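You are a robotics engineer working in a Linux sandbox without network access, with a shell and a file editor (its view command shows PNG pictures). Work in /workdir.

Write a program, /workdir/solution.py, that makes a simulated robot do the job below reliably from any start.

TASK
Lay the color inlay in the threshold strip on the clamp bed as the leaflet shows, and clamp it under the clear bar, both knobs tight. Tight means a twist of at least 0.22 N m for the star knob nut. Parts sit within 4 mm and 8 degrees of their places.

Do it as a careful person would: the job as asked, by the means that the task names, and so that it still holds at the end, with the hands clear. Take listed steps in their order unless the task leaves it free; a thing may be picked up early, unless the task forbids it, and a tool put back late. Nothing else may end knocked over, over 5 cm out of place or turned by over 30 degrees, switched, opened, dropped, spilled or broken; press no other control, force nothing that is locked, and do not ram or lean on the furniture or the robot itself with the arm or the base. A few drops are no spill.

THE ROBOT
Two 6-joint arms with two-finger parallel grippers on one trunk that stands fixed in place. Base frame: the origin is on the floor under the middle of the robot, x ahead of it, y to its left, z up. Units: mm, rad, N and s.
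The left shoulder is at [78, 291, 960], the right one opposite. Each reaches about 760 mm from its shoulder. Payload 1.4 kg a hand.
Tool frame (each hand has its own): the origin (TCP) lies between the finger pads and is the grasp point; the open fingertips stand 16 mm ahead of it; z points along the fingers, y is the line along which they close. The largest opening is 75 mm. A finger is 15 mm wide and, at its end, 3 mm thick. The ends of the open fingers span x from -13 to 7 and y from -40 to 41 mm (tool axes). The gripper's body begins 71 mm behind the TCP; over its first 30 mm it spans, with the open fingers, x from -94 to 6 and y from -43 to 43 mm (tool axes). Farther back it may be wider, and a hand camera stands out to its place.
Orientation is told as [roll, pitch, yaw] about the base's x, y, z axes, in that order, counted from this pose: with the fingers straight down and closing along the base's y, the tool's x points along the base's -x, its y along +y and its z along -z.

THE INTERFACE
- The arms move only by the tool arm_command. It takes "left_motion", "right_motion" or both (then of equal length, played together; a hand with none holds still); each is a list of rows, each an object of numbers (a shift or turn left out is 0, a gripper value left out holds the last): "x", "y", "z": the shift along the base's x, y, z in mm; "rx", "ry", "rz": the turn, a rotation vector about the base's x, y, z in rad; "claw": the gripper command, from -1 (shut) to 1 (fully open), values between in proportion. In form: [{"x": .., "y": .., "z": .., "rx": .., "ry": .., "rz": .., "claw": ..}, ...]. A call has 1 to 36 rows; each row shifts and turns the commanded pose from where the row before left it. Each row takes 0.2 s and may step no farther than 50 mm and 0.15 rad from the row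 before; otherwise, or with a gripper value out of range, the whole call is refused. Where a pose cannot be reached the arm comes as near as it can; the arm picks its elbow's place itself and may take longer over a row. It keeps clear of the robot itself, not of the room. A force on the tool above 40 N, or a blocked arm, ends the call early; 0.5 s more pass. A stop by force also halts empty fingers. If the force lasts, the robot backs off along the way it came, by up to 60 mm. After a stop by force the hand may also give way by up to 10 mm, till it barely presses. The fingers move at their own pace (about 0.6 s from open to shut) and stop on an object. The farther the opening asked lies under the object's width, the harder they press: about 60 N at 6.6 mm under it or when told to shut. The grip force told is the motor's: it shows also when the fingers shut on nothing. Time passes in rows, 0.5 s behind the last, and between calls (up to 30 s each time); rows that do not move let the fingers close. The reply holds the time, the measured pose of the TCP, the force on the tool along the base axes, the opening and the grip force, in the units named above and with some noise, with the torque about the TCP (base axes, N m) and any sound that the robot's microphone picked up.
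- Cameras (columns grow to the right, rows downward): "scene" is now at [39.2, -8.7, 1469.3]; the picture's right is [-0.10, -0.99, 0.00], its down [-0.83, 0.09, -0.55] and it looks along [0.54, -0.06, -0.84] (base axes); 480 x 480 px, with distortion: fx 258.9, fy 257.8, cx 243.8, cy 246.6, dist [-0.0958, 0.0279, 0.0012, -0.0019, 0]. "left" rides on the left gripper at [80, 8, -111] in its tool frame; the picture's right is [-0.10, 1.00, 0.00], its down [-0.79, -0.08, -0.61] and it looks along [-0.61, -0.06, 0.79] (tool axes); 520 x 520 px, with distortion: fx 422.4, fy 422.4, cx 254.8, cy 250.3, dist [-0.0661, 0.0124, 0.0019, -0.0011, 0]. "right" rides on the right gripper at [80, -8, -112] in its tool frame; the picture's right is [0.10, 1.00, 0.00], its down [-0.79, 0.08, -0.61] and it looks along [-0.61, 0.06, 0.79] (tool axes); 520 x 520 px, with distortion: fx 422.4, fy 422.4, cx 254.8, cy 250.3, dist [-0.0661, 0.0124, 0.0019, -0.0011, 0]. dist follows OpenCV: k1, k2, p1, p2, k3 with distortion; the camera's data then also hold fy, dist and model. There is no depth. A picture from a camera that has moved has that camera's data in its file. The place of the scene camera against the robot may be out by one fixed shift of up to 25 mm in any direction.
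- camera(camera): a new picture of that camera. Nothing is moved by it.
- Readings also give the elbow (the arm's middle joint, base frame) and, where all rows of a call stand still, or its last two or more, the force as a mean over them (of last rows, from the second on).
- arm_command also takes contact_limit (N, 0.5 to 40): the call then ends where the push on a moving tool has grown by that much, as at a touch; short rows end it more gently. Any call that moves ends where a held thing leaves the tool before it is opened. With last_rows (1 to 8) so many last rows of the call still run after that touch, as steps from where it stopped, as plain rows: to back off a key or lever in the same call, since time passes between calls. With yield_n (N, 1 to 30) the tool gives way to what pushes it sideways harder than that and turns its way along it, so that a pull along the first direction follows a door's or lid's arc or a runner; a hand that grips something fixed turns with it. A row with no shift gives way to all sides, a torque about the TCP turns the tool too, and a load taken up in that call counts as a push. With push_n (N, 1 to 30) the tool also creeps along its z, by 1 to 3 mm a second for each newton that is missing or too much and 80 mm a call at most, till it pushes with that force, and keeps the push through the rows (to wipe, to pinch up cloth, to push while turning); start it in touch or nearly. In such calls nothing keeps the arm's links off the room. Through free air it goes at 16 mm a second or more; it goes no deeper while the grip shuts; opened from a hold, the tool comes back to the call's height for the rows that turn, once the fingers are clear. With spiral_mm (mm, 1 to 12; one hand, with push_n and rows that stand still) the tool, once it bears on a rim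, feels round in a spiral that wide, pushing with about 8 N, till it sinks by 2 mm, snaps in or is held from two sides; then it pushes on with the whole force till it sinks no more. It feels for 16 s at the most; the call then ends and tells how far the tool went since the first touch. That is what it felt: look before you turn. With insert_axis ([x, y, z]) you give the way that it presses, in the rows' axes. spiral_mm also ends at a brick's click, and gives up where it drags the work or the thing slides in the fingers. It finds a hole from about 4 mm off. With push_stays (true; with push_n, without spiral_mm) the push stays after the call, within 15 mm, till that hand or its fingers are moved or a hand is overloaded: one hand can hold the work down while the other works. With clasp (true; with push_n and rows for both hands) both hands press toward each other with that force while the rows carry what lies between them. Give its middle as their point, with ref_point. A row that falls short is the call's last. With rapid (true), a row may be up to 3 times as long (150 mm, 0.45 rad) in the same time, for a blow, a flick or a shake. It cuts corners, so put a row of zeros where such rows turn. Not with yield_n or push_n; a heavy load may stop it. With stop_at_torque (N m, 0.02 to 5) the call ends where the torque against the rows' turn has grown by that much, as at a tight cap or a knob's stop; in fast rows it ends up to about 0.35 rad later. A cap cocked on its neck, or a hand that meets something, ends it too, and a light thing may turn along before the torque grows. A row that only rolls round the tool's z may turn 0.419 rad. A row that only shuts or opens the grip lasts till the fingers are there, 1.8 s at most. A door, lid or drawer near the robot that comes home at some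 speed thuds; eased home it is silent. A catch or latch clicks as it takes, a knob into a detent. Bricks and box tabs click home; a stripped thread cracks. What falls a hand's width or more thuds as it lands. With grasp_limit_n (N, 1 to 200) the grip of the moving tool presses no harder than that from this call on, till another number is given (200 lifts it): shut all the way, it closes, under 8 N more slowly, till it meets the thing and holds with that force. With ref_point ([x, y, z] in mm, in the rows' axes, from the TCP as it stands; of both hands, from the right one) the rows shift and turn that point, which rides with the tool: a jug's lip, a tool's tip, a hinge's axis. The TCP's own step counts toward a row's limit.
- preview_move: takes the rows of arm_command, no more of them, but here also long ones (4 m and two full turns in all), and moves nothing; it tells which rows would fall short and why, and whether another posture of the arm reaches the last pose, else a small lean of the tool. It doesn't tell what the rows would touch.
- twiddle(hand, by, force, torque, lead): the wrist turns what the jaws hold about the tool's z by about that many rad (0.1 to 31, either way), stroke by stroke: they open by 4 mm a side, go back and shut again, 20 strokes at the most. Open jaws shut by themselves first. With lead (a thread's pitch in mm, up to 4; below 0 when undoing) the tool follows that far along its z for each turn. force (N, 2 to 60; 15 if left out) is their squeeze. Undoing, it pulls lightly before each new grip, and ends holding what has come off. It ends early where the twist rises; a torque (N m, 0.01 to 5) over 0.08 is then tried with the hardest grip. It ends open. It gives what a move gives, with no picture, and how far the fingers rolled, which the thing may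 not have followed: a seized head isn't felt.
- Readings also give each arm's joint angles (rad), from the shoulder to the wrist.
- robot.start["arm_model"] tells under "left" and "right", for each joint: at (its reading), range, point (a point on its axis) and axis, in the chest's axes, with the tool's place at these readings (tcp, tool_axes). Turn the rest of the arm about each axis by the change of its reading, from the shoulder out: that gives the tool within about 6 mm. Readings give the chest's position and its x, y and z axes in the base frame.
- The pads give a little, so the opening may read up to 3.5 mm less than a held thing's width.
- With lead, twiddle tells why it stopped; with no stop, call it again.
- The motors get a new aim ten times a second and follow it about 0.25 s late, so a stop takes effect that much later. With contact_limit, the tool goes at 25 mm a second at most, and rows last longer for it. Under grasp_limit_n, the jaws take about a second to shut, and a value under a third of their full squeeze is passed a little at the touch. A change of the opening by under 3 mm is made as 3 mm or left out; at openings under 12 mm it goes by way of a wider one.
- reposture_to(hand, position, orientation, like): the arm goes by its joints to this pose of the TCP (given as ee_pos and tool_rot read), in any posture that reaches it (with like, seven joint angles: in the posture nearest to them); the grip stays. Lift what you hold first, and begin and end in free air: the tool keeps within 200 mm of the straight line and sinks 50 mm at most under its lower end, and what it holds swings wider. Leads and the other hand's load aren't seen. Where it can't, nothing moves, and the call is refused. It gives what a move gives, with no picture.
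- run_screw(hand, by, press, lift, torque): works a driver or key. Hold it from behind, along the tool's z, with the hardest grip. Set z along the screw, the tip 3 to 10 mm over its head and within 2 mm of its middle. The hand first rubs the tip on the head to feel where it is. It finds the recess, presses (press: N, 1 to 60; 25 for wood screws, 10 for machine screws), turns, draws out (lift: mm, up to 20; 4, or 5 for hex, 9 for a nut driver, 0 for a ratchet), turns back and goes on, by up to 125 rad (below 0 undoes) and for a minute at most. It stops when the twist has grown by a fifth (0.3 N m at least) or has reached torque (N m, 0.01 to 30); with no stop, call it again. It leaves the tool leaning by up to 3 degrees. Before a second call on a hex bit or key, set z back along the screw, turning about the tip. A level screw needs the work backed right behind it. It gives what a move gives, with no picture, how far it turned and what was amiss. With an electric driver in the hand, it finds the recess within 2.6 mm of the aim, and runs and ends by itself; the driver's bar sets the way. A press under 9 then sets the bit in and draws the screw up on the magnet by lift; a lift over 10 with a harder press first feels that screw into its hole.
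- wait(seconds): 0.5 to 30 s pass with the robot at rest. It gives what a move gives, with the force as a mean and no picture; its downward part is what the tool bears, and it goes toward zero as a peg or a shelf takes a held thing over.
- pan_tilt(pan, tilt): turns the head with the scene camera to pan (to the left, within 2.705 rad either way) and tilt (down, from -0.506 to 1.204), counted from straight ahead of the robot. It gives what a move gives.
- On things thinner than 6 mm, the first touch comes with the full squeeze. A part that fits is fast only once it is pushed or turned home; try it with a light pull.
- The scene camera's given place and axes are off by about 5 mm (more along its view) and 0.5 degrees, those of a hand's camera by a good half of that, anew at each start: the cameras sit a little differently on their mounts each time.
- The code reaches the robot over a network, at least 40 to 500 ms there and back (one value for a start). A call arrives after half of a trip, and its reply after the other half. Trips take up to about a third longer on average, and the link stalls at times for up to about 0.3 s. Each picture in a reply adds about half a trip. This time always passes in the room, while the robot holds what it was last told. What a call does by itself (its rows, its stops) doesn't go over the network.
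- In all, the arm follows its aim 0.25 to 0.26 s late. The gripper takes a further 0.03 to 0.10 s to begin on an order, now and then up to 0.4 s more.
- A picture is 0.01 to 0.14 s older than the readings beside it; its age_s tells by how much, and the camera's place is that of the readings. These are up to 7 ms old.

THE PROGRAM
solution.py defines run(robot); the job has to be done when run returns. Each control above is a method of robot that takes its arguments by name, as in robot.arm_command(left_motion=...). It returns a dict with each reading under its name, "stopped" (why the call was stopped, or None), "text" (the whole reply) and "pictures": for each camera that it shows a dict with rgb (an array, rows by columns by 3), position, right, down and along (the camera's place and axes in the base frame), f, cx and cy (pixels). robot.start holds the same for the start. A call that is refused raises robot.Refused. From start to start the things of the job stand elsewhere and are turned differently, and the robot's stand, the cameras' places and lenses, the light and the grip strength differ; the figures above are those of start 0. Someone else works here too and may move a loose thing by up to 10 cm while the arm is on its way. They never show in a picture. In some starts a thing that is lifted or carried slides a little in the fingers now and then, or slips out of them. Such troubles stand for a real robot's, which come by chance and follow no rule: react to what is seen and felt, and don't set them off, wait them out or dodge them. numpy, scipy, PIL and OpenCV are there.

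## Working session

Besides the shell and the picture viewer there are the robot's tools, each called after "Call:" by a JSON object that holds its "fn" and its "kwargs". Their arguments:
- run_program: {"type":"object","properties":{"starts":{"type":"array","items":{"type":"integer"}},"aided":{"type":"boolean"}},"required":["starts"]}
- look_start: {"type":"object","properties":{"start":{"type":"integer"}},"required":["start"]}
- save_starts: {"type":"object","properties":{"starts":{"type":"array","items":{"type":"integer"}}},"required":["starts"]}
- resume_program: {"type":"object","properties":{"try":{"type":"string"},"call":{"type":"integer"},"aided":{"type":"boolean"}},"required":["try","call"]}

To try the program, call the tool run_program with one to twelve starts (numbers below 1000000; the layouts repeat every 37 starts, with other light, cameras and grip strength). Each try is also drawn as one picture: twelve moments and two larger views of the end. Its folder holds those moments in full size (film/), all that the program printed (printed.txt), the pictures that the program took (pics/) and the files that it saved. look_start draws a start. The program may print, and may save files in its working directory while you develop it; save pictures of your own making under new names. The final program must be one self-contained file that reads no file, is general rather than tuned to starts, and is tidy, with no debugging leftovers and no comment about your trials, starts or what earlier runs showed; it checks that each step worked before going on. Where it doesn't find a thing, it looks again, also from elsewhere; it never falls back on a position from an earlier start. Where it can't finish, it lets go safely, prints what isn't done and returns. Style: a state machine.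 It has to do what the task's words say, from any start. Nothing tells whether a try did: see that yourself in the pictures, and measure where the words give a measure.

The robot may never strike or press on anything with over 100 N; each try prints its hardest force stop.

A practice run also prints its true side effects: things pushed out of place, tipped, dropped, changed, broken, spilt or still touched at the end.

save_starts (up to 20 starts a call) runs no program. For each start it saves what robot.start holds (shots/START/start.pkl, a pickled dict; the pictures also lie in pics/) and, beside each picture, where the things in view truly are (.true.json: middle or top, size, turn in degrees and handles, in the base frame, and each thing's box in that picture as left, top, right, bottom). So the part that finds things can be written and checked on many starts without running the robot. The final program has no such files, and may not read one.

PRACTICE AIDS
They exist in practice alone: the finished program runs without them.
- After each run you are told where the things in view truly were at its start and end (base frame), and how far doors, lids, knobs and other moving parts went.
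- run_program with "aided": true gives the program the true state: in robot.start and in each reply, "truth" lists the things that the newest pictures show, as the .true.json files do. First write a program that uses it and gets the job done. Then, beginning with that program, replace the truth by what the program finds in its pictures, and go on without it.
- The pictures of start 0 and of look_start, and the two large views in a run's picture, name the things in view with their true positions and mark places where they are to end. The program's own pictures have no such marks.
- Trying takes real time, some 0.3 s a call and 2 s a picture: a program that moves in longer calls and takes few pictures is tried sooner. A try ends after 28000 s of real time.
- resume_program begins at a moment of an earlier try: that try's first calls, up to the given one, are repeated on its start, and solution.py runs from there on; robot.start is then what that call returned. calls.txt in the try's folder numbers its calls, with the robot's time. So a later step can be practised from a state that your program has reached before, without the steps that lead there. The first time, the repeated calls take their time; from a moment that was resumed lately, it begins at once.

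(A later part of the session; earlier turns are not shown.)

```bash
cd /workdir && wc -l src/*.py && cat src/00_head.py src/10_geom.py src/20_arm.py
```

```text
    14 src/00_head.py
   179 src/10_geom.py
   320 src/20_arm.py
   123 src/30_view.py
   156 src/40_things.py
   126 src/50_fit.py
   321 src/55_find.py
   378 src/60_bench.py
   209 src/70_plan.py
   350 src/80_work.py
   178 src/82_clasp.py
    87 src/85_screw.py
   185 src/90_job.py
  2626 total
"""Lays the colour inlay in the threshold strip and clamps it under the clear bar."""

import collections
import enum
import functools
import itertools
import math

import cv2
import numpy as np
from scipy.optimize import least_squares
from scipy.spatial import ConvexHull
from scipy.spatial.transform import Rotation

# ----------------------------------------------------------------- geometry

UP = np.array([0.0, 0.0, 1.0])
FINGERS_DOWN = np.diag([-1.0, 1.0, -1.0])


def spin(axis, angle):
    """The rotation about axis 0, 1 or 2; an array of angles gives an array of rotations."""
    R = np.zeros(np.shape(angle) + (3, 3))
    i, j = (axis + 1) % 3, (axis + 2) % 3
    R[..., axis, axis] = 1
    R[..., i, i] = R[..., j, j] = np.cos(angle)
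    R[..., j, i] = np.sin(angle)
    R[..., i, j] = -R[..., j, i]
    return R


def rot_x(angle):
    return spin(0, angle)


def rot_y(angle):
    return spin(1, angle)


def rot_z(angle):
    return spin(2, angle)


def rot_exp(v):
    v = np.asarray(v, float)
    angle = np.linalg.norm(v, axis=-1)[..., None, None]
    K = np.cross(np.eye(3), v[..., None, :])
    return np.eye(3) + np.sinc(angle / math.pi) * K + np.sinc(angle / math.tau) ** 2 / 2 * K @ K


def rot_log(R):
    return Rotation.from_matrix(R.reshape(-1, 3, 3)).as_rotvec().reshape(R.shape[:-1])


def unit(v):
    v = np.asarray(v, float)
    return v / (np.linalg.norm(v, axis=-1, keepdims=True) + 1e-12)


def wrap(a, period=math.tau):
    return (a + period / 2) % period - period / 2


def pose(p=(0, 0, 0), R=np.eye(3)):
    T = np.zeros(np.broadcast_shapes(np.shape(p)[:-1], np.shape(R)[:-2]) + (4, 4))
    T[..., :3, 3], T[..., :3, :3], T[..., 3, 3] = p, R, 1
    return T


def inverse(T):
    R = np.swapaxes(T[..., :3, :3], -1, -2)
    return pose(-(R @ T[..., :3, 3:])[..., 0], R)


def apply(T, points):
    moved = np.asarray(points, float) @ np.swapaxes(T[..., :3, :3], -1, -2)
    return moved + (T[:3, 3] if T.ndim == 2 else T[..., None, :3, 3])


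def shifted(T, d):
    return pose(T[..., :3, 3] + d, T[..., :3, :3])


def nudged(T, x):
    """T shifted by x[:3] and turned by x[3:] about its own origin, in the parent's axes."""
    return pose(T[..., :3, 3] + x[..., :3], rot_exp(x[..., 3:]) @ T[..., :3, :3])


def offset(T, origin):
    """The x for which nudged(origin, x) is T."""
    turn = rot_log(T[..., :3, :3] @ np.swapaxes(origin[..., :3, :3], -1, -2))
    return np.concatenate([T[..., :3, 3] - origin[..., :3, 3], turn], axis=-1)


def distance(A, B):
    x = offset(A, B)
    return np.linalg.norm(x[:3]), np.linalg.norm(x[3:])


def heading(T):
    return math.atan2(T[1, 0], T[0, 0])


def tilt(T):
    return math.acos(np.clip(T[2, 2], -1, 1))


def attitude(yaw, lean=0.0, roll=0.0):
    """Hand turned by yaw, leaning about its closing axis, which roll takes out of level."""
    return rot_z(yaw) @ rot_x(roll) @ rot_y(lean) @ FINGERS_DOWN


def grid(*axes):
    """Every combination of the given values, as one flat array for each axis."""
    return [a.ravel() for a in np.meshgrid(*axes, indexing="ij")]


def degrees(first, last, step):
    return np.radians(np.arange(first, last + step / 2, step))


def in_batches(function, poses, size):
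    """One number for each pose, worked out for so many poses at a time."""
    flat = poses.reshape(-1, 4, 4)
    return np.concatenate([function(some) for some in np.array_split(flat, 1 + len(flat) // size)]).reshape(poses.shape[:-2])


def lowest(R, points):
    """The height of the lowest of the points, turned by each of many rotations."""
    return functools.reduce(np.minimum, (R[..., 2, :] @ point for point in points[ConvexHull(points).vertices]))


def logistic(x):
    return 1 / (1 + np.exp(-np.clip(x, -30, 30)))


class Solid:
    """A convex body with points sampled along its edges, from a least radius outward."""

    def __init__(self, corners, spacing=2.0, fillet=0.0, beyond=0.0):
        hull = ConvexHull(corners)
        self.corners = hull.points[hull.vertices]
        self.fillet = fillet
        planes = []
        for e in hull.equations:
            if not any(e[:3] @ p[:3] > 0.99999 for p in planes):
                planes.append(e)
        self.planes = np.array(planes)
        on = abs(self.corners @ self.planes[:, :3].T + self.planes[:, 3]) < 0.02
        rows = []
        for i, j in itertools.combinations(range(len(self.corners)), 2):
            faces = np.nonzero(on[i] & on[j])[0]
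            if len(faces) == 2:
                a, d = self.corners[i], self.corners[j] - self.corners[i]
                count = max(1, int(np.linalg.norm(d) / spacing))
                normals = self.planes[faces, :3].ravel()
                rows += [np.r_[a + d * k / (count + 1), unit(d), normals, np.linalg.norm(d) / count]
                         for k in range(1, count + 1)]
        rows = np.array([row for row in rows if math.hypot(*row[:2]) >= beyond])
        self.points, self.tangents, self.face_a, self.face_b, self.lengths = np.split(rows, [3, 6, 9, 12], axis=1)

    def hollowed(self):
        """Turns the edges into those of a recess of this shape, open at the top."""
        level = abs(self.tangents[:, 2]) < 0.5
        self.points, self.tangents, self.lengths = self.points[level], self.tangents[level], self.lengths[level]
        self.face_a = -(self.face_a + self.face_b)[level] * (1, 1, 0)
        self.face_b = 0 * self.face_a + UP
        return self

    def hides(self, eye, points, margin=0.0):
        """Whether the sight lines from eye to the points pass through the body (its own frame)."""
        grown = self.planes[:, 3] - self.fillet - margin
        start = self.planes[:, :3] @ eye + grown
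        rate = (points - eye) @ self.planes[:, :3].T
        t = -start / np.where(abs(rate) < 1e-9, 1e-9, rate)
        enter = np.where(rate < 0, t, 0).max(axis=1)
        leave = np.where(rate >= 0, t, 1).min(axis=1)
        return enter < leave


def prism(outline, low, high):
    return [(x, y, z) for x, y in outline for z in (low, high)]


def box(length, width, low, high):
    return prism([(i * length / 2, j * width / 2) for i in (-1, 1) for j in (-1, 1)], low, high)


def lathe(profile, centre=(0, 0), sides=16):
    turns = np.arange(sides) * 2 * math.pi / sides
    return [(centre[0] + r * math.cos(a), centre[1] + r * math.sin(a), z) for r, z in profile for a in turns]




# ----------------------------------------------------------------- the arms

UPPER_ARM, FOREARM, FOREARM_BEND = 264.0, math.hypot(245, 60), math.atan2(60, 245)
SHOULDER_LINK, WRIST_LINK = 20.0, 74.0
TCP_FROM_WRIST = np.array([43.8, 0.0, 166.3])
JOINT_LOW = np.array([-2.583, -1.536, 0.035, -1.536, 0.035, -2.059])
JOINT_HIGH = np.array([3.019, 2.059, 2.7, 1.536, 3.107, 2.059])
FRICTION = np.array([2.8, 7.0, 3.5, 4.5, 4.5, 4.0]) / 1000
MOST_SAG = np.array([20.0, 50.0, 50.0, 80.0, 80.0, 80.0]) / 1000
STIFFNESS = np.array([80.0, 80.0, 80.0, 10.0, 10.0, 10.0]) * 1000
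FULL_OPENING = 75.0
UNMODELLED = np.diag(np.array([0.4, 0.4, 0.4, 0.001, 0.001, 0.001]) ** 2)


class Setback(Exception):
    """A step did not work out; the state machine decides how to go on."""


def shoulder(side):
    return np.array([60.0, -300.0 * side, 960.0])


def forward(side, q):
    """Tool poses in the base frame for joint angles q (the six that move)."""
    swing, lift, elbow, wrist, sideways, roll = np.moveaxis(q, -1, 0)
    tip, fore = lift + elbow + wrist - math.pi, lift + elbow - FOREARM_BEND
    out = SHOULDER_LINK + UPPER_ARM * np.sin(lift) + FOREARM * np.sin(fore) - WRIST_LINK * np.sin(tip)
    up = UPPER_ARM * np.cos(lift) + FOREARM * np.cos(fore) - WRIST_LINK * np.cos(tip)
    R = rot_z(side * swing) @ rot_y(tip) @ rot_x(side * (math.pi / 2 - sideways)) @ rot_z(-side * roll)
    R = R @ FINGERS_DOWN
    p = np.stack([out * np.cos(swing), side * out * np.sin(swing), up], axis=-1)
    return pose(p + shoulder(side) + R @ TCP_FROM_WRIST, R)


def backward(side, T):
    """Joint angles for tool poses, and how far the elbow is from stretched out, in mm."""
    w = T[..., :3, 3] - T[..., :3, :3] @ TCP_FROM_WRIST - shoulder(side)
    swing = np.arctan2(w[..., 1], w[..., 0])
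    R = rot_z(-swing) @ T[..., :3, :3]
    tip, sideways = np.arctan2(-R[..., 0, 2], -R[..., 2, 2]), np.arcsin(np.clip(R[..., 1, 2], -1, 1))
    R = rot_x(-sideways) @ rot_y(-tip) @ R @ FINGERS_DOWN
    out = np.hypot(w[..., 0], w[..., 1]) - SHOULDER_LINK + WRIST_LINK * np.sin(tip)
    up = w[..., 2] + WRIST_LINK * np.cos(tip)
    span = np.hypot(out, up)
    bend = np.arccos(np.clip((span ** 2 - UPPER_ARM ** 2 - FOREARM ** 2) / (2 * UPPER_ARM * FOREARM), -1, 1))
    lift = np.arctan2(out, up) - np.arctan2(FOREARM * np.sin(bend), UPPER_ARM + FOREARM * np.cos(bend))
    elbow = bend + FOREARM_BEND
    roll = -side * np.arctan2(R[..., 1, 0], R[..., 0, 0])
    q = [side * swing, lift, elbow, tip + math.pi - lift - elbow, math.pi / 2 - side * sideways, roll]
    return np.stack(q, axis=-1), UPPER_ARM + FOREARM - span


def gravity_torques(side, q):
    """Rough torques of the arm's own weight on its joints, in N m."""
    swing, lift, elbow, wrist, sideways, roll = np.moveaxis(q, -1, 0)
    tip = lift + elbow + wrist - math.pi
    upper, fore = UPPER_ARM * np.sin(lift), FOREARM * np.sin(lift + elbow - FOREARM_BEND)
    bent = rot_y(tip) @ rot_x(side * (math.pi / 2 - sideways))
    R = bent @ rot_z(-side * roll) @ FINGERS_DOWN
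    hand = R @ np.array([20.0, 0.0, 60.0])
    moment = np.cross(hand, -0.9 * UP)
    at_wrist = 0.9 * hand[..., 0] - 1.15 * WRIST_LINK * np.sin(tip)
    at_elbow = at_wrist + 2.0 * fore
    torques = [0 * swing, at_elbow + 3.3 * upper, at_elbow, at_wrist,
               -side * (moment * bent[..., 0]).sum(-1), side * (moment * R[..., 2]).sum(-1)]
    return np.stack(torques, axis=-1) / 102


class Calibration:
    """Where a hand truly is on the bench, given its joint readings; learnt from pictures.

    The unknowns are the joints' zero errors, their sag under load and their play, small
    displacements of the arm's foot and of the hand on the wrist, and a smooth drift of the hand's
    place with the posture, which is largest where the elbow is nearly straight.
    """

    ZERO, SAG, PLAY, FOOT, FLANGE, DRIFT = (slice(6 * k, 6 * k + 6 if k < 5 else None) for k in range(6))
    SPREAD = np.r_[[0.03] * 6, 1e-6, 0.003, 0.003, 0.015, 0.02, 0.02, 0.002, [0.0007] * 5,
                   [18.0] * 3, [0.012] * 3, [1.0] * 3, [0.004] * 3,
                   np.outer([1.5] * 6 + [0], [1, 1, 1]).ravel() + np.r_[[0] * 18, 6, 1, 2]]

    def __init__(self, side, base):
        self.side, self.base = side, base
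        self.x = np.zeros(len(self.SPREAD))
        self.covariance = np.diag(self.SPREAD ** 2)
        self.sightings = []
        self.slack = np.zeros(6)
        self.last_miss = np.eye(4)

    def moved(self, change):
        """Follows each joint through its play, from -1 to 1."""
        self.slack = np.clip(self.slack + change / 0.004, -1, 1)

    def modelled(self, q, slack, x):
        straight = np.logaddexp(0, (0.98 - q[..., 2:3]) / 0.04) * 0.1
        shapes = np.concatenate([q - (0.2, 0.8, 1.0, 1.1, 1.57, 0.0), straight], axis=-1) * (1, 1, 1, 1, 1, 0.3, 1)
        drift = (shapes[..., None] * x[..., self.DRIFT].reshape(*x.shape[:-1], 7, 3)).sum(axis=-2)
        true = q + x[..., self.ZERO] + x[..., self.SAG] * gravity_torques(self.side, q) + x[..., self.PLAY] * slack
        T = shifted(forward(self.side, true), (rot_z(self.side * q[..., 0]) @ drift[..., None])[..., 0])
        foot = pose(shoulder(self.side))
        return self.base @ nudged(foot, x[..., self.FOOT]) @ inverse(foot) @ T @ nudged(np.eye(4), x[..., self.FLANGE])

    def slopes(self, q, slack):
        steps = self.SPREAD * 1e-3
        T = self.modelled(q[:, None], slack[:, None], self.x + np.diag(steps))
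        return np.swapaxes(offset(T, self.modelled(q, slack, self.x)[:, None]), 1, 2) / steps

    def tool(self, q):
        return self.modelled(q, self.slack, self.x) @ self.last_miss

    def joints(self, T, margin=0.08):
        """The readings at which the tool is truly at T, and whether the arm gets there with a margin to its stops."""
        told = inverse(self.base) @ T
        for _ in range(4):
            q, spare = backward(self.side, told)
            told = forward(self.side, q) @ inverse(self.tool(q)) @ T
        q, spare = backward(self.side, told)
        inside = np.all((q > JOINT_LOW + margin) & (q < JOINT_HIGH - margin), axis=-1)
        return q, inside & (spare > 0.5 + 40 * margin)

    def noise(self, J):
        loose = J[..., self.ZERO] * (0.0015, 0.0005, 0.0005, 0.0015, 0.0012, 0.0012)
        return loose @ np.swapaxes(loose, -1, -2) + UNMODELLED

    def doubt(self, q):
        J = self.slopes(q[None], self.slack[None])[0]
        return J @ self.covariance @ J.T + self.noise(J)

    def learn(self, q, T, information):
        """Takes in that the tool was seen at T."""
        noise = self.noise(self.slopes(q[None], self.slack[None])[0])
        weight = np.linalg.inv(np.eye(6) + information @ noise) @ information
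        self.sightings.append((q, self.slack, T, (weight + weight.T) / 2))
        Q, slack, seen, W = (np.array(column) for column in zip(*self.sightings[-120:]))
        prior = np.diag(self.SPREAD ** -2.0)
        for _ in range(3):
            J, e = self.slopes(Q, slack), offset(self.modelled(Q, slack, self.x), seen)
            trust = 1 / (1 + np.einsum("ni,nij,nj->n", e, W, e) / 40)
            JW = np.swapaxes(J, 1, 2) @ W * trust[:, None, None]
            self.covariance = np.linalg.inv(prior + (JW @ J).sum(axis=0))
            self.x = self.x - self.covariance @ (prior @ self.x + np.einsum("naj,nj->a", JW, e))
        self.last_miss = inverse(self.modelled(q, self.slack, self.x)) @ T


def between(a, b, shares):
    return np.add(a, np.outer(shares, np.subtract(b, a)))


def eased(count):
    """Shares of a way for count rows, with a gentle start and end."""
    speed = np.minimum(1, np.minimum(np.arange(1, count + 1), np.arange(count, 0, -1)) / 3)
    return np.cumsum(speed) / speed.sum()


class Lag:
    """By how much each joint stays behind its aim, learnt from the moves through free air.

    There is a sag that changes slowly with posture and load, and a drag against the way that the
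    joint last went, which grows up to the joint's friction.
    """

    def __init__(self):
        self.sag, self.friction, self.drag = np.zeros(6), FRICTION, np.zeros(6)
        self.covariance = np.array([np.diag([0.003, friction / 2]) ** 2 for friction in FRICTION])

    def follow(self, change):
        self.drag = np.clip(self.drag + change, -self.friction, self.friction)
        self.covariance[:, 0, 0] += 2e-5 * abs(change).max()

    def load_changed(self):
        self.covariance[:, 0, 0] += 0.015 ** 2

    def unload(self):
        self.sag = np.zeros(6)
        self.load_changed()

    def learn(self, lag):
        share = self.drag / self.friction
        slope = np.c_[np.ones(6), share]
        spread = (self.covariance * slope[:, None]).sum(axis=2)
        gain = spread / ((spread * slope).sum(axis=1, keepdims=True) + 0.002 ** 2)
        self.covariance -= gain[:, :, None] * spread[:, None]
        self.covariance += np.diag([0.0008, 0.0002]) ** 2
        sag, friction = gain.T * (lag - self.sag - self.drag)
        self.sag = np.clip(self.sag + sag, -MOST_SAG, MOST_SAG)
        self.friction = np.clip(self.friction + friction, FRICTION / 3, FRICTION * 3)
        self.drag = share * self.friction


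def play(parts, rest=1, opening=None, **options):
    """Sends one arm, or both together, through their aims, which are joint angles."""
    motions = {arm.name + "_motion": arm.rows(aims, rest) for arm, aims in parts.items()}
    for rows in motions.values():
        if opening is not None:
            rows[0]["claw"] = float(np.clip(2 * opening / FULL_OPENING - 1, -1, 1))
    for first in range(0, len(rows), 36):
        some = {name: rows[first:first + 36] for name, rows in motions.items()}
        reply = next(iter(parts)).robot.arm_command(**some, **options)
        for arm in parts:
            arm.read(reply)
        if reply["stopped"] or "hand out of reach" in reply["text"]:
            for arm in parts:
                arm.aim, arm.lag.drag = arm.q, np.zeros(6)
                arm.lag.load_changed()
            raise Setback(f"a move was {reply['stopped'] or 'cut short'}")


class Arm:
    """Moves one arm through true poses on the bench, making up for the lag of its joints."""

    def __init__(self, robot, name):
        self.robot, self.name = robot, name
        self.side = 1 if name == "right" else -1
        self.model, self.lag = Calibration(self.side, np.eye(4)), Lag()
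        self.q = np.delete(robot.start[name + "_joint angles"], 2)
        self.read(robot.start)
        self.aim = self.q
        self.told_mount = inverse(forward(self.side, self.q)) @ View(robot.start["pictures"][name]).told
        self.mount = self.told_mount
        self.held = self.in_hand = None

    def read(self, reply):
        R = Rotation.from_euler("xyz", reply[self.name + "_tool_rot"]).as_matrix()
        q = backward(self.side, pose(reply[self.name + "_ee_pos"], R @ FINGERS_DOWN))[0]
        self.model.moved(q - self.q)
        self.q = q
        self.opening = float(reply[self.name + "_grip_width"])
        self.moment = np.array(reply[self.name + "_moment"], float)
        trace(self, reply)  #dbg

    @property
    def tool(self):
        return self.model.tool(self.q)

    def joints(self, poses):
        q, reachable = self.model.joints(poses, 0.0)
        if not reachable.all():
            raise Setback(f"the {self.name} arm does not reach there")
        return q

    def rows(self, aims, rest):
        """The rows of a call that goes through the aims, which are joint angles, and then stands still."""
        aims = np.array([self.aim, *aims, *[aims[-1] if len(aims) else self.aim] * rest])
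        for change in np.diff(aims, axis=0):
            self.lag.follow(change)
        self.aim, poses = aims[-1], forward(self.side, aims)
        return [dict(zip(("x", "y", "z", "rx", "ry", "rz"), map(float, step))) for step in offset(poses[1:], poses[:-1])]

    def play(self, aims, rest=1, opening=None, **options):
        play({self: aims}, rest, opening, **options)

    def sampled(self, way, step):
        """As few points on way(shares), a curve of joint angles, as the step in mm allows."""
        for count in itertools.count(2):
            aims = way(np.r_[0, eased(count)])
            x = offset(forward(self.side, aims[1:]), forward(self.side, aims[:-1]))
            if np.linalg.norm(x[:, :3], axis=1).max() < step and np.linalg.norm(x[:, 3:], axis=1).max() < min(0.12, step / 80):
                return aims[1:]

    def sweep(self, way, step=42.0, opening=None):
        self.play(self.sampled(way, step), 2, opening)
        self.lag.learn(self.aim - self.q)

    def slopes(self, q):
        """How the fingertips shift and turn with each joint."""
        tips = forward(self.side, q + 1e-5 * np.eye(7, 6)) @ pose(FINGER_LENGTH * UP)
        return offset(tips[:6], tips[6]) / 1e-5

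    def way_to(self, T, step, force=(0, 0, 0)):
        """Aims that take up the joints' friction and then lead to the true pose T, to push there with a force."""
        end = self.joints(T)
        drag = self.lag.friction * np.clip((end - self.q) / 0.002, -1, 1)
        start = self.aim - self.lag.drag + drag
        end = end + self.lag.sag + drag + self.slopes(end)[:, :3] @ force / STIFFNESS
        return [start, *self.sampled(lambda shares: between(start, end, shares), step)]

    def move(self, T, step=6.0, opening=None):
        """A short, fine move through free air."""
        self.play(self.way_to(T, step), 1, opening)
        self.lag.learn(self.aim - self.q)
        log("     move", show(offset(self.tool, T)), "sag", self.lag.sag * 1000, self.lag.friction * 1000)  #dbg

    def settle(self, T, within=0.7, axes=(1, 1, 0.5), tries=4):
        for _ in range(tries):
            self.move(T)
            error = offset(self.tool, T)
            if np.linalg.norm(error[:3] * axes) < within and np.linalg.norm(error[3:]) < 0.012:
                return
        if np.linalg.norm(error[:3]) > 6:
            self.lag.unload()
            raise Setback(f"something is in the way of the {self.name} hand")

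    def press(self, T, force=(0, 0, 0), step=3.0):
        """Heads for T, where the hand is to meet something and push on it; returns how far it ends from T."""
        self.play(self.way_to(T, step, force), 2)
        log("     press", show(offset(self.tool, T)))  #dbg
        return offset(self.tool, T)

    def way_along(self, poses, forces):
        """Aims that lead the tool through true poses, a row for each, pushing with one force or one for each."""
        joints = self.joints(poses)
        drags = self.lag.friction * np.clip(np.gradient(joints, axis=0) / 0.002, -1, 1)
        forces = np.broadcast_to(forces, (len(joints), 3))
        return joints + self.lag.sag + drags + [self.slopes(q)[:, :3] @ f / STIFFNESS for q, f in zip(joints, forces)]

    def follow(self, poses, forces=(0, 0, 0), rest=1):
        self.play(self.way_along(poses, forces), rest)

    def relax(self, opening=None):
        """Takes the strain out of the joints, so that the hand stays put when it then lets go."""
        self.play(between(self.aim, self.q + self.lag.sag, (0.5, 1)))
        self.lag.drag = np.zeros(6)
        if opening is not None:
            self.play([], opening=opening, grasp_limit_n=200)

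    def set_opening(self, opening, force=200):
        self.play([], opening=opening, grasp_limit_n=force)
        self.play([], rest=2)
```

```bash
cd /workdir && cat src/80_work.py
```

```text
# ----------------------------------------------------------------- handling

STRIP_PLACE = shifted(ACROSS, BED_TOP * UP)
BAR_PLACE = shifted(STRIP_PLACE, (GROOVE_FLOOR + PIECE_HEIGHT) * UP)


def screwed(T, angle):
    """A knob's pose after turning it down its thread by an angle, or by each of several."""
    return T @ pose(np.multiply.outer(angle, -UP * PITCH / math.tau), rot_z(-angle))


def inward_of(seat):
    """The way from a seat toward the middle of the groove, in the strip's frame."""
    return -np.sign(seat[0, 3]) * np.eye(3)[0]


def flush(kind, in_hand):
    """The pose in the hand that a thing takes if the pads square it up."""
    jaw = max(kind.jaws, key=lambda jaw: abs(in_hand[1, :3] @ jaw.axis))
    axis = in_hand[:3, :3] @ jaw.axis
    grip = apply(inverse(in_hand), 12 * UP) * (1, 0, 1) if kind.long else jaw.centre
    R = rot_exp(np.cross(axis, (0, np.sign(axis[1]), 0))) @ in_hand[:3, :3]
    return pose(apply(in_hand, grip) * (1, 0, 1) - R @ grip, R)


class Worker:
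    """The single acts of the job: taking a thing, putting it down, laying it in its place."""

    def __init__(self, bench):
        self.bench = bench
        self.strip = bench.all_of(STRIP)[0]

    def place_of(self, kind, place):
        if kind is KNOB:
            return pose((0, STUD_PLACE * (1 - 2 * place), STUD_TOP))
        return self.strip.T @ kind.seats[place] if kind in PIECES else STRIP_PLACE if kind is STRIP else BAR_PLACE

    def remeasure(self, thing, view):
        """Fits a resting thing anew in a picture; it is forgotten if it is not there."""
        self.bench.notice(view, thing)
        if thing.kind.long:
            T = refit_slab([view], thing.kind, thing.T, self.bench.covers([thing]), 14, 0.6)
            thing.forget()
            thing.T = T

    def grasp(self, planner):
        """Looks closely at the thing and closes a hand on it. Returns the plan that was followed."""
        bench, thing, looked = self.bench, planner.thing, None
        for _ in range(4):
            plan = planner.pick(looked)
            if plan is None:
                raise Setback(f"no grip on the {thing.kind.name} is in reach")
            arm = plan.arm
            log("plan", thing.kind.name, arm.name, plan.cost, describe(plan.T), plan.T[:3, 3], plan.opening)  #dbg
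            if looked is arm and np.all(np.less(distance(raised(plan.T, 45), arm.tool), (30, 0.35))):
                break
            bench.use(arm)
            bench.travel(arm, raised(plan.T, 45), FULL_OPENING)
            self.remeasure(thing, bench.look(arm))
            if thing.T is None:
                raise Setback(f"the {thing.kind.name} is not where it was")
            looked = arm
        planner.tried.append(plan.T)
        arm.move(raised(plan.T, 17), 10, plan.opening)
        arm.settle(raised(plan.T, 11), 1.5)
        if np.linalg.norm(arm.press(plan.T, step=4)[:3]) > 1.3:
            arm.press(plan.T)
        arm.relax()
        if offset(arm.tool, plan.T)[2] > 2:
            arm.press(shifted(plan.T, -UP))
        log("  at grip", show(offset(arm.tool, plan.T)))  #dbg
        arm.set_opening(0, thing.kind.force)
        log("  closed", arm.opening, show(offset(arm.tool, plan.T)))  #dbg
        if not max(6, plan.opening - (50 if thing.kind.long else 28)) < arm.opening < plan.opening - 3:
            self.release(arm, plan.opening)
            raise Setback(f"the grip on the {thing.kind.name} missed")
        return plan

    def take(self, planner):
        """Grips and lifts the thing. Returns the arm that holds it."""
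        bench, thing, plan = self.bench, planner.thing, self.grasp(planner)
        arm, unswung = plan.arm, inverse(plan.arm.tool) @ thing.T
        arm.held, arm.in_hand = thing, inverse(arm.tool) @ plan.swung
        if thing.kind.long:
            arm.lag.load_changed()
        arm.move(shifted(arm.tool, (36 if thing.kind.long else 30) * UP))
        self.fit_held(arm, [bench.look(arm)], [unswung, flush(thing.kind, arm.in_hand)], 0.25 if thing.kind is BAR else 0.45)
        return arm

    def fit_held(self, arm, views, others=(), least_share=0.45):
        """Measures how the held thing sits in the hand, starting from how it last did and from some other poses."""
        thing, kind, starts = arm.held, arm.held.kind, [arm.in_hand, *others]
        turn = 0.02 if kind.long else 2.5 / kind.radius
        doubt = in_axes(arm.tool[:3, :3], spread(2.5, 1.5, 2, turn / 3, turn / 2, turn / 2))
        fit = best_fit(views, kind, arm.tool @ np.array(starts), doubt, self.bench.covers([thing]), 10)
        if fit.share < 0.7 and not kind.long:
            x, z, dip = grid((0, -4, 4), (0, 4), np.radians((0, -12, 12, -25, 25)))
            slid = pose(np.c_[x, 0 * x, z + 12], rot_y(dip)) @ pose(-12 * UP) @ arm.in_hand
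            fit = best_fit(views, kind, [fit.T, *arm.tool @ slid], doubt, self.bench.covers([thing]), 6)
        log("  held", fit.share, fit.count, "moved", show(offset(inverse(arm.tool) @ fit.T, arm.in_hand)), "opening", arm.opening)  #dbg
        if arm.opening < 6 or fit.share < least_share:
            raise Setback(f"the {kind.name} does not sit in the hand as it should")
        thing.T, arm.in_hand = fit.T, inverse(arm.tool) @ fit.T

    def release(self, arm, opening=None, rise=40):
        """Opens the fingers a little and draws the hand up."""
        self.bench.carry(arm)
        if arm.held and arm.held.kind.long:
            arm.lag.unload()
        arm.relax()
        arm.set_opening(arm.opening + 11 if opening is None else opening)
        arm.held = None
        arm.move(raised(arm.tool, rise), 8)
        arm.play([], 3, FULL_OPENING)

    def back_off(self, arm):
        """Draws a hand up from where it was stopped; what it has lost is forgotten, and what is stuck is let go."""
        arm.play([], 2)
        self.bench.carry(arm)
        if arm.held and arm.opening < 6:
            arm.held.forget()
            arm.held = None
            arm.lag.unload()
        T = arm.tool
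        if not arm.held:
            if T[2, 3] < STUD_TOP + 40:
                self.release(arm)
        elif arm.model.joints(shifted(T, 25 * UP))[1] and arm.press(shifted(T, 25 * UP))[2] < -14:
            arm.press(T)
            self.release(arm)

    def put_aside(self, arm, planner):
        """Puts the held thing down at the board's front, as upright as the hand can turn it.

        A long thing that touches down with one end is pressed on, so that it swivels level in the grip.
        """
        bench, thing = self.bench, arm.held
        cost, poses = planner.staging(arm, arm.in_hand[None])
        if not np.isfinite(cost[0]):
            raise Setback(f"there is no place to put the {thing.kind.name} down")
        log("stage", cost[0], describe(poses[0]), poses[0][:3, 3], np.degrees(tilt(poses[0] @ arm.in_hand)))  #dbg
        bench.travel(arm, shifted(poses[0], 25 * UP))
        bench.look(arm)
        arm.move(shifted(poses[0], 10 * UP))
        arm.press(shifted(poses[0], -UP), -0.5 * UP)
        flat = shifted(poses[0], (6 - apply(poses[0], finger_points(arm.opening))[:, 2].min()) * UP)
        if thing.kind.long and flat[2, 3] < poses[0][2, 3] - 10 and arm.model.joints(flat, 0.02)[1]:
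            arm.press(flat, step=5)
            arm.in_hand = inverse(flat) @ pose(thing.T[:3, 3] * (1, 1, 0), rot_z(heading(thing.T)))
        self.release(arm)
        self.remeasure(thing, bench.look(arm))

    def hand_at(self, arm, T, height=0.0):
        return shifted(T, np.multiply.outer(height, UP)) @ inverse(arm.in_hand)

    def post_observer(self, arm, point):
        """Brings the other hand to where its camera sees a point near the busy one. Returns the hands that look."""
        bench, other = self.bench, self.bench.other(arm)
        T = bench.vantage(other, point, 220, None, 0.6, arm)
        if T is None:
            return [arm]
        bench.travel(other, T, FULL_OPENING)
        return [arm, other]

    def lay_slab(self, arm, goal, clear):
        """Brings the strip or the bar over its pins or studs, lines it up under both cameras and lowers it."""
        bench, thing = self.bench, arm.held
        bench.travel(arm, self.hand_at(arm, goal, STUD_TOP + 12 - goal[2, 3]))
        ends = np.outer((1, -1), (thing.kind.size[0] / 2 - 18, 0, 0))
        lookers = self.post_observer(arm, np.array([0, arm.side * ends[0, 0], goal[2, 3] + clear + 15]))
        slid = [arm.in_hand @ pose((slide, 0, 0)) for slide in range(-72, 73, 8)]
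        dipped = [arm.in_hand @ inverse(grip) @ pose(R=rot_y(dip)) @ grip for dip in np.radians((-9, -6, -3, 3, 6, 9))
                  for grip in [pose(-inverse(arm.in_hand)[:3, 3] * (1, 0, 0))]]
        self.fit_held(arm, [bench.look(looker) for looker in lookers], [*slid, *dipped, flush(thing.kind, arm.in_hand)])

        def height():
            bench.carry(arm)
            log("  ends", apply(inverse(goal) @ thing.T, ends).ravel())  #dbg
            return apply(thing.T, ends)[:, 2].max() - goal[2, 3]

        turns = np.linspace(0, 2 * math.tau, 20)
        rattle = np.c_[np.c_[np.cos(turns), np.sin(turns)] * 1.5 * np.sin(turns / 4)[:, None] ** 2, np.full(20, -2.0)]
        for aside in [(0, 0), (0, 0), (0, 0), (0, 2), (0, -2), (2, 0), (-2, 0)]:
            aim = shifted(goal, (*aside, 0))
            arm.move(self.hand_at(arm, aim, clear + 6))
            self.fit_held(arm, [bench.look(looker) for looker in lookers])
            log("  over", show(offset(thing.T, goal)))  #dbg
            arm.settle(self.hand_at(arm, aim, clear + 3), 0.6)
            arm.press(self.hand_at(arm, aim, clear - 7), -UP)
            if height() < clear - 3:
                arm.follow(self.hand_at(arm, aim, np.maximum(np.linspace(clear - 7, 7 - clear, 20), 0)), rattle, 2)
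                self.fit_held(arm, [bench.look(looker) for looker in lookers])
                if height() < max(3, clear - 7):
                    self.release(arm)
                    thing.T = STRIP_PLACE if thing is self.strip else goal
                    return
        raise Setback(f"the {thing.kind.name} does not go down in its place")

    def bar_is_seated(self, bar):
        """Looks at both ends of the bar: whether it lies round its studs and flat on the pieces."""
        bench, ends = self.bench, np.outer((1, -1), (STUD_PLACE, 0, 0))
        views = [bench.look_at(bench.nearest_arm(end), end, 220, None, 0.6) for end in apply(BAR_PLACE, ends)]
        starts = [BAR_PLACE @ pose((a + b) / 2 * UP, rot_y((b - a) / (2 * STUD_PLACE)))
                  for a, b in itertools.product((0, 6, 12, 19), repeat=2)]
        fit = best_fit([view for view in views if view], BAR, starts, spread(2, 2, 2, 0.015, 0.01, 0.01), bench.covers([bar]), 8)
        off = abs(apply(fit.T, ends) - apply(BAR_PLACE, ends)).max()
        log("  bar", fit.share, fit.count, (apply(fit.T, ends) - apply(BAR_PLACE, ends)).ravel())  #dbg
        bar.T = fit.T if off > 3 else BAR_PLACE
        return fit.share > 0.45 and off < 3

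    def start_knob(self, arm, goal):
        """Sets a knob on its stud and gives it one stroke, till a light pull shows that the thread has it."""
        bench, knob = self.bench, arm.held
        bench.travel(arm, self.hand_at(arm, goal, HOVER))
        for aside in [(0, 0), (0, 0), (2.5, 0), (-2.5, 0), (0, 2.5), (0, -2.5)]:
            aim = shifted(goal, (*aside, 0))
            arm.move(self.hand_at(arm, aim, 9))
            self.fit_held(arm, [bench.look(arm)])
            arm.settle(self.hand_at(arm, aim, 3))
            if arm.press(self.hand_at(arm, aim, -1), -2 * UP)[2] > 5:
                raise Setback("something is in the way of the knob")
            turns = np.linspace(0, STROKE, 25)
            turns = turns[:16] if goal[1, 3] < 0 and not hasattr(self, "once") and not setattr(self, "once", 1) else turns  #dbg
            turns = turns[np.cumprod(arm.model.joints(self.hand_at(arm, screwed(aim, turns)), 0.02)[1] | (turns < 0.5)) > 0]
            arm.follow(self.hand_at(arm, screwed(aim, turns), -1), -2 * UP)
            T = arm.tool
            if arm.press(T, 3 * UP)[2] < 4:
                arm.press(T)
                self.release(arm, rise=HOVER)
                knob.T = screwed(goal, turns[-1])
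                return
            arm.follow(self.hand_at(arm, aim @ pose(R=rot_z(-turns[::-1])), 9))
        raise Setback("the knob does not take its thread")

    def knob_is_on(self, view, knob):
        """Whether the knob that was let go shows upright on its stud; if it does, its turn is taken from the picture."""
        fit = best_fit([view], KNOB, screwed(knob.T, np.radians((0, -15, 15))), spread(1, 1, 1, 0.01, 0.01, 0.2),
                       self.bench.covers([knob]), 6)
        log("  knob", fit.share, fit.count, show(offset(fit.T, knob.T)))  #dbg
        if fit.share < 0.4:
            return False
        knob.T = screwed(knob.T, -offset(fit.T, knob.T)[5])
        return True

    def fit_inlay(self, view):
        """Fits the strip and the pieces in it as one body, so that they agree with this picture."""
        bench, parts = self.bench, [self.strip] + self.bench.inlaid()
        outlines = [(part.seat, thing_outline(part.kind, part.T, bench.covers([part]))) for part in parts]

        def outline(view, eye, reach):
            for M, own in outlines:
                for points, tangents, out, likeness in own(view, apply(inverse(M), eye), reach):
                    yield apply(M, points), tangents @ M[:3, :3].T, out @ M[:3, :3].T, likeness

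        starts = [(self.strip.T, narrowing(8)), *((shifted(STRIP_PLACE, (0, y, 0)), (4, 2, 2)) for y in (-1.5, 0, 1.5))]
        doubt = spread(0.7, 0.7, 0.3, 0.002, 0.002, 0.005)
        fit = max((fit_edges([view], T, outline, doubt, reaches, STRIP_PLACE) for T, reaches in starts), key=lambda fit: fit.count)
        log("  inlay", fit.share, fit.count, show(offset(fit.T, STRIP_PLACE)))  #dbg
        if fit.share > 0.5:
            for part in parts:
                part.T = fit.T @ part.seat
        return fit

    def lay_piece(self, arm, goal):
        """Sets a piece into the groove by feel, and lets go once a picture shows it between the walls.

        It comes down tipped, a little aside and inward of its seat, so that its near edge is sure to
        enter. That edge is drawn against its wall, the piece is levelled and slid out to its neighbour.
        Where the fingers lean so far that their heels straddle the inlay, those are kept over its middle.
        """
        bench, piece, kind = self.bench, arm.held, arm.held.kind
        seat = inverse(self.strip.T) @ goal
        inward, slides = inward_of(seat), np.arange(-2, 12, 0.25)
        ends = [(solid, self.strip.T) for solid in STRIP.solids[3:]]
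        ends += [(laid.kind.solids[0], self.strip.T @ shifted(laid.seat, laid.gap * inward_of(laid.seat))) for laid in bench.inlaid()]
        room = clearance(self.strip.T @ shifted(seat, np.outer(slides, inward)), kind.rim, ends)
        gap, home, snug = slides[np.minimum(room, 4).argmax()], slides[(room > 0).argmax()], room.max() < 4
        near_side, heel = -np.sign(goal[0, 1]), apply(inverse(arm.in_hand), HEEL)
        outward, to_wall = -self.strip.T[:3, :3] @ inward, near_side * goal[:3, 1]
        swivel = -1 / heel[0] if heel[2] < PIECE_HEIGHT + 6 else 0.0

        def hand(height, aside, slide, tip=math.radians(4.5)):
            across = -near_side * aside
            T = pose((kind.slant * across, across, height), rot_z(swivel * across) @ rot_x(-near_side * tip))
            return self.hand_at(arm, self.strip.T @ shifted(seat, slide * inward) @ T)

        log("  gap", gap, home, room.max(), heel)  #dbg
        bench.travel(arm, hand(40, 2.5, gap))
        for aside, along in ((2.5, 0), (2.5, 0), (1.5, 1), (3.5, -1), (1.0, 1.8), (2.5, -1.8), (2.0, 0)):
            arm.move(hand(18, aside, gap + along))
            view = bench.look(arm)
            self.fit_inlay(view)
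            self.fit_held(arm, [view])
            arm.settle(hand(16, aside, gap + along), 0.8 if snug else 1.5)
            if not snug:
                arm.settle(hand(7, aside, gap + along), 1.0)
            if arm.press(hand(1, aside, gap + along), -1.0 * UP)[2] > 5:
                continue
            arm.press(hand(1.2, -0.5, gap + along), 1.6 * to_wall - 0.7 * UP)
            arm.press(hand(0, -0.5, gap + along, 0), 0.8 * to_wall - 1.8 * UP)
            for push in (1.6, 2.8):
                arm.press(hand(0, 0, gap if snug else home, 0), push * outward * (not snug) - 0.7 * UP)
                arm.relax()
                self.fit_inlay(bench.look(arm))
                off = apply(inverse(self.strip.T), piece.T[:3, 3]) - seat[:3, 3]
                log("  set", off @ inward, off)  #dbg
                if snug or off @ inward < 1.6 or abs(off[1]) > 1.5:
                    break
            if abs(off[1]) < 1.5 and off[2] < 4 and -3 < off @ inward < gap + 2:
                return self.release(arm)
        raise Setback(f"the {kind.name} does not go into the groove")

    def slide_inward(self, piece, slide):
        """Slides a laid piece a little way toward the middle of the groove."""
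        arm, way = self.grasp(Planner(self.bench, piece, piece.T)).arm, inward_of(piece.seat)
        inward, start = self.strip.T[:3, :3] @ way, arm.tool
        for force in (0.0, 0.3, 0.6, 1.0):
            short = -arm.press(shifted(start, slide * inward), force * inward + 0.2 * UP)[:3] @ inward
            if short < 0.7:
                break
        piece.seat = shifted(piece.seat, (slide - short) * way)
        piece.T = self.strip.T @ piece.seat
        self.release(arm)

    def shows_seated(self, piece, view):
        """Whether a piece looks more like lying in its seat than like riding on a rim."""
        inward, covers, fits = inward_of(piece.seat), self.bench.covers([piece]), []
        for asides, doubt in (((0,), spread(0.5, 2, 0.15, 0.003, 0.003, 0.02)),
                              ((-8, -5, -2, 2, 5, 8), spread(1.5, 2, 0.15, 0.003, 0.003, 0.04))):
            starts = [shifted(piece.seat, slide * inward) @ pose((0, aside, 1.5 * bool(aside)), rot_x(0.1 * np.sign(aside)))
                      for slide in (0, 2.5, 5) for aside in asides]
            fits.append(best_fit([view], piece.kind, self.strip.T @ np.array(starts), doubt, covers, 6))
        seated, riding = fits
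        astray = abs(apply(inverse(self.strip.T), riding.T[:3, 3])[1]) > 2 and riding.share > seated.share + 0.15
        piece.gap = (seated.T[:3, 3] - piece.T[:3, 3]) @ self.strip.T[:3, :3] @ inward
        log("  lies", seated.share, seated.count, "riding", riding.share, riding.count, astray, "slide", piece.gap)  #dbg
        return seated.share > 0.6 and not astray and piece.gap > -1.8

    def piece_is_seated(self, piece, view):
        """Whether the piece shows in its seat in this picture, or else in one from another side."""
        if self.shows_seated(piece, view):
            return True
        arm = self.bench.nearest_arm(piece.middle)
        for yaw, slant in ((0.0, 0.4), (1.3 * arm.side, 0.1)):
            view = self.bench.look_at(arm, piece.middle, 190, yaw, slant)
            if view and self.fit_inlay(view) and self.shows_seated(piece, view):
                return True
        return False
```

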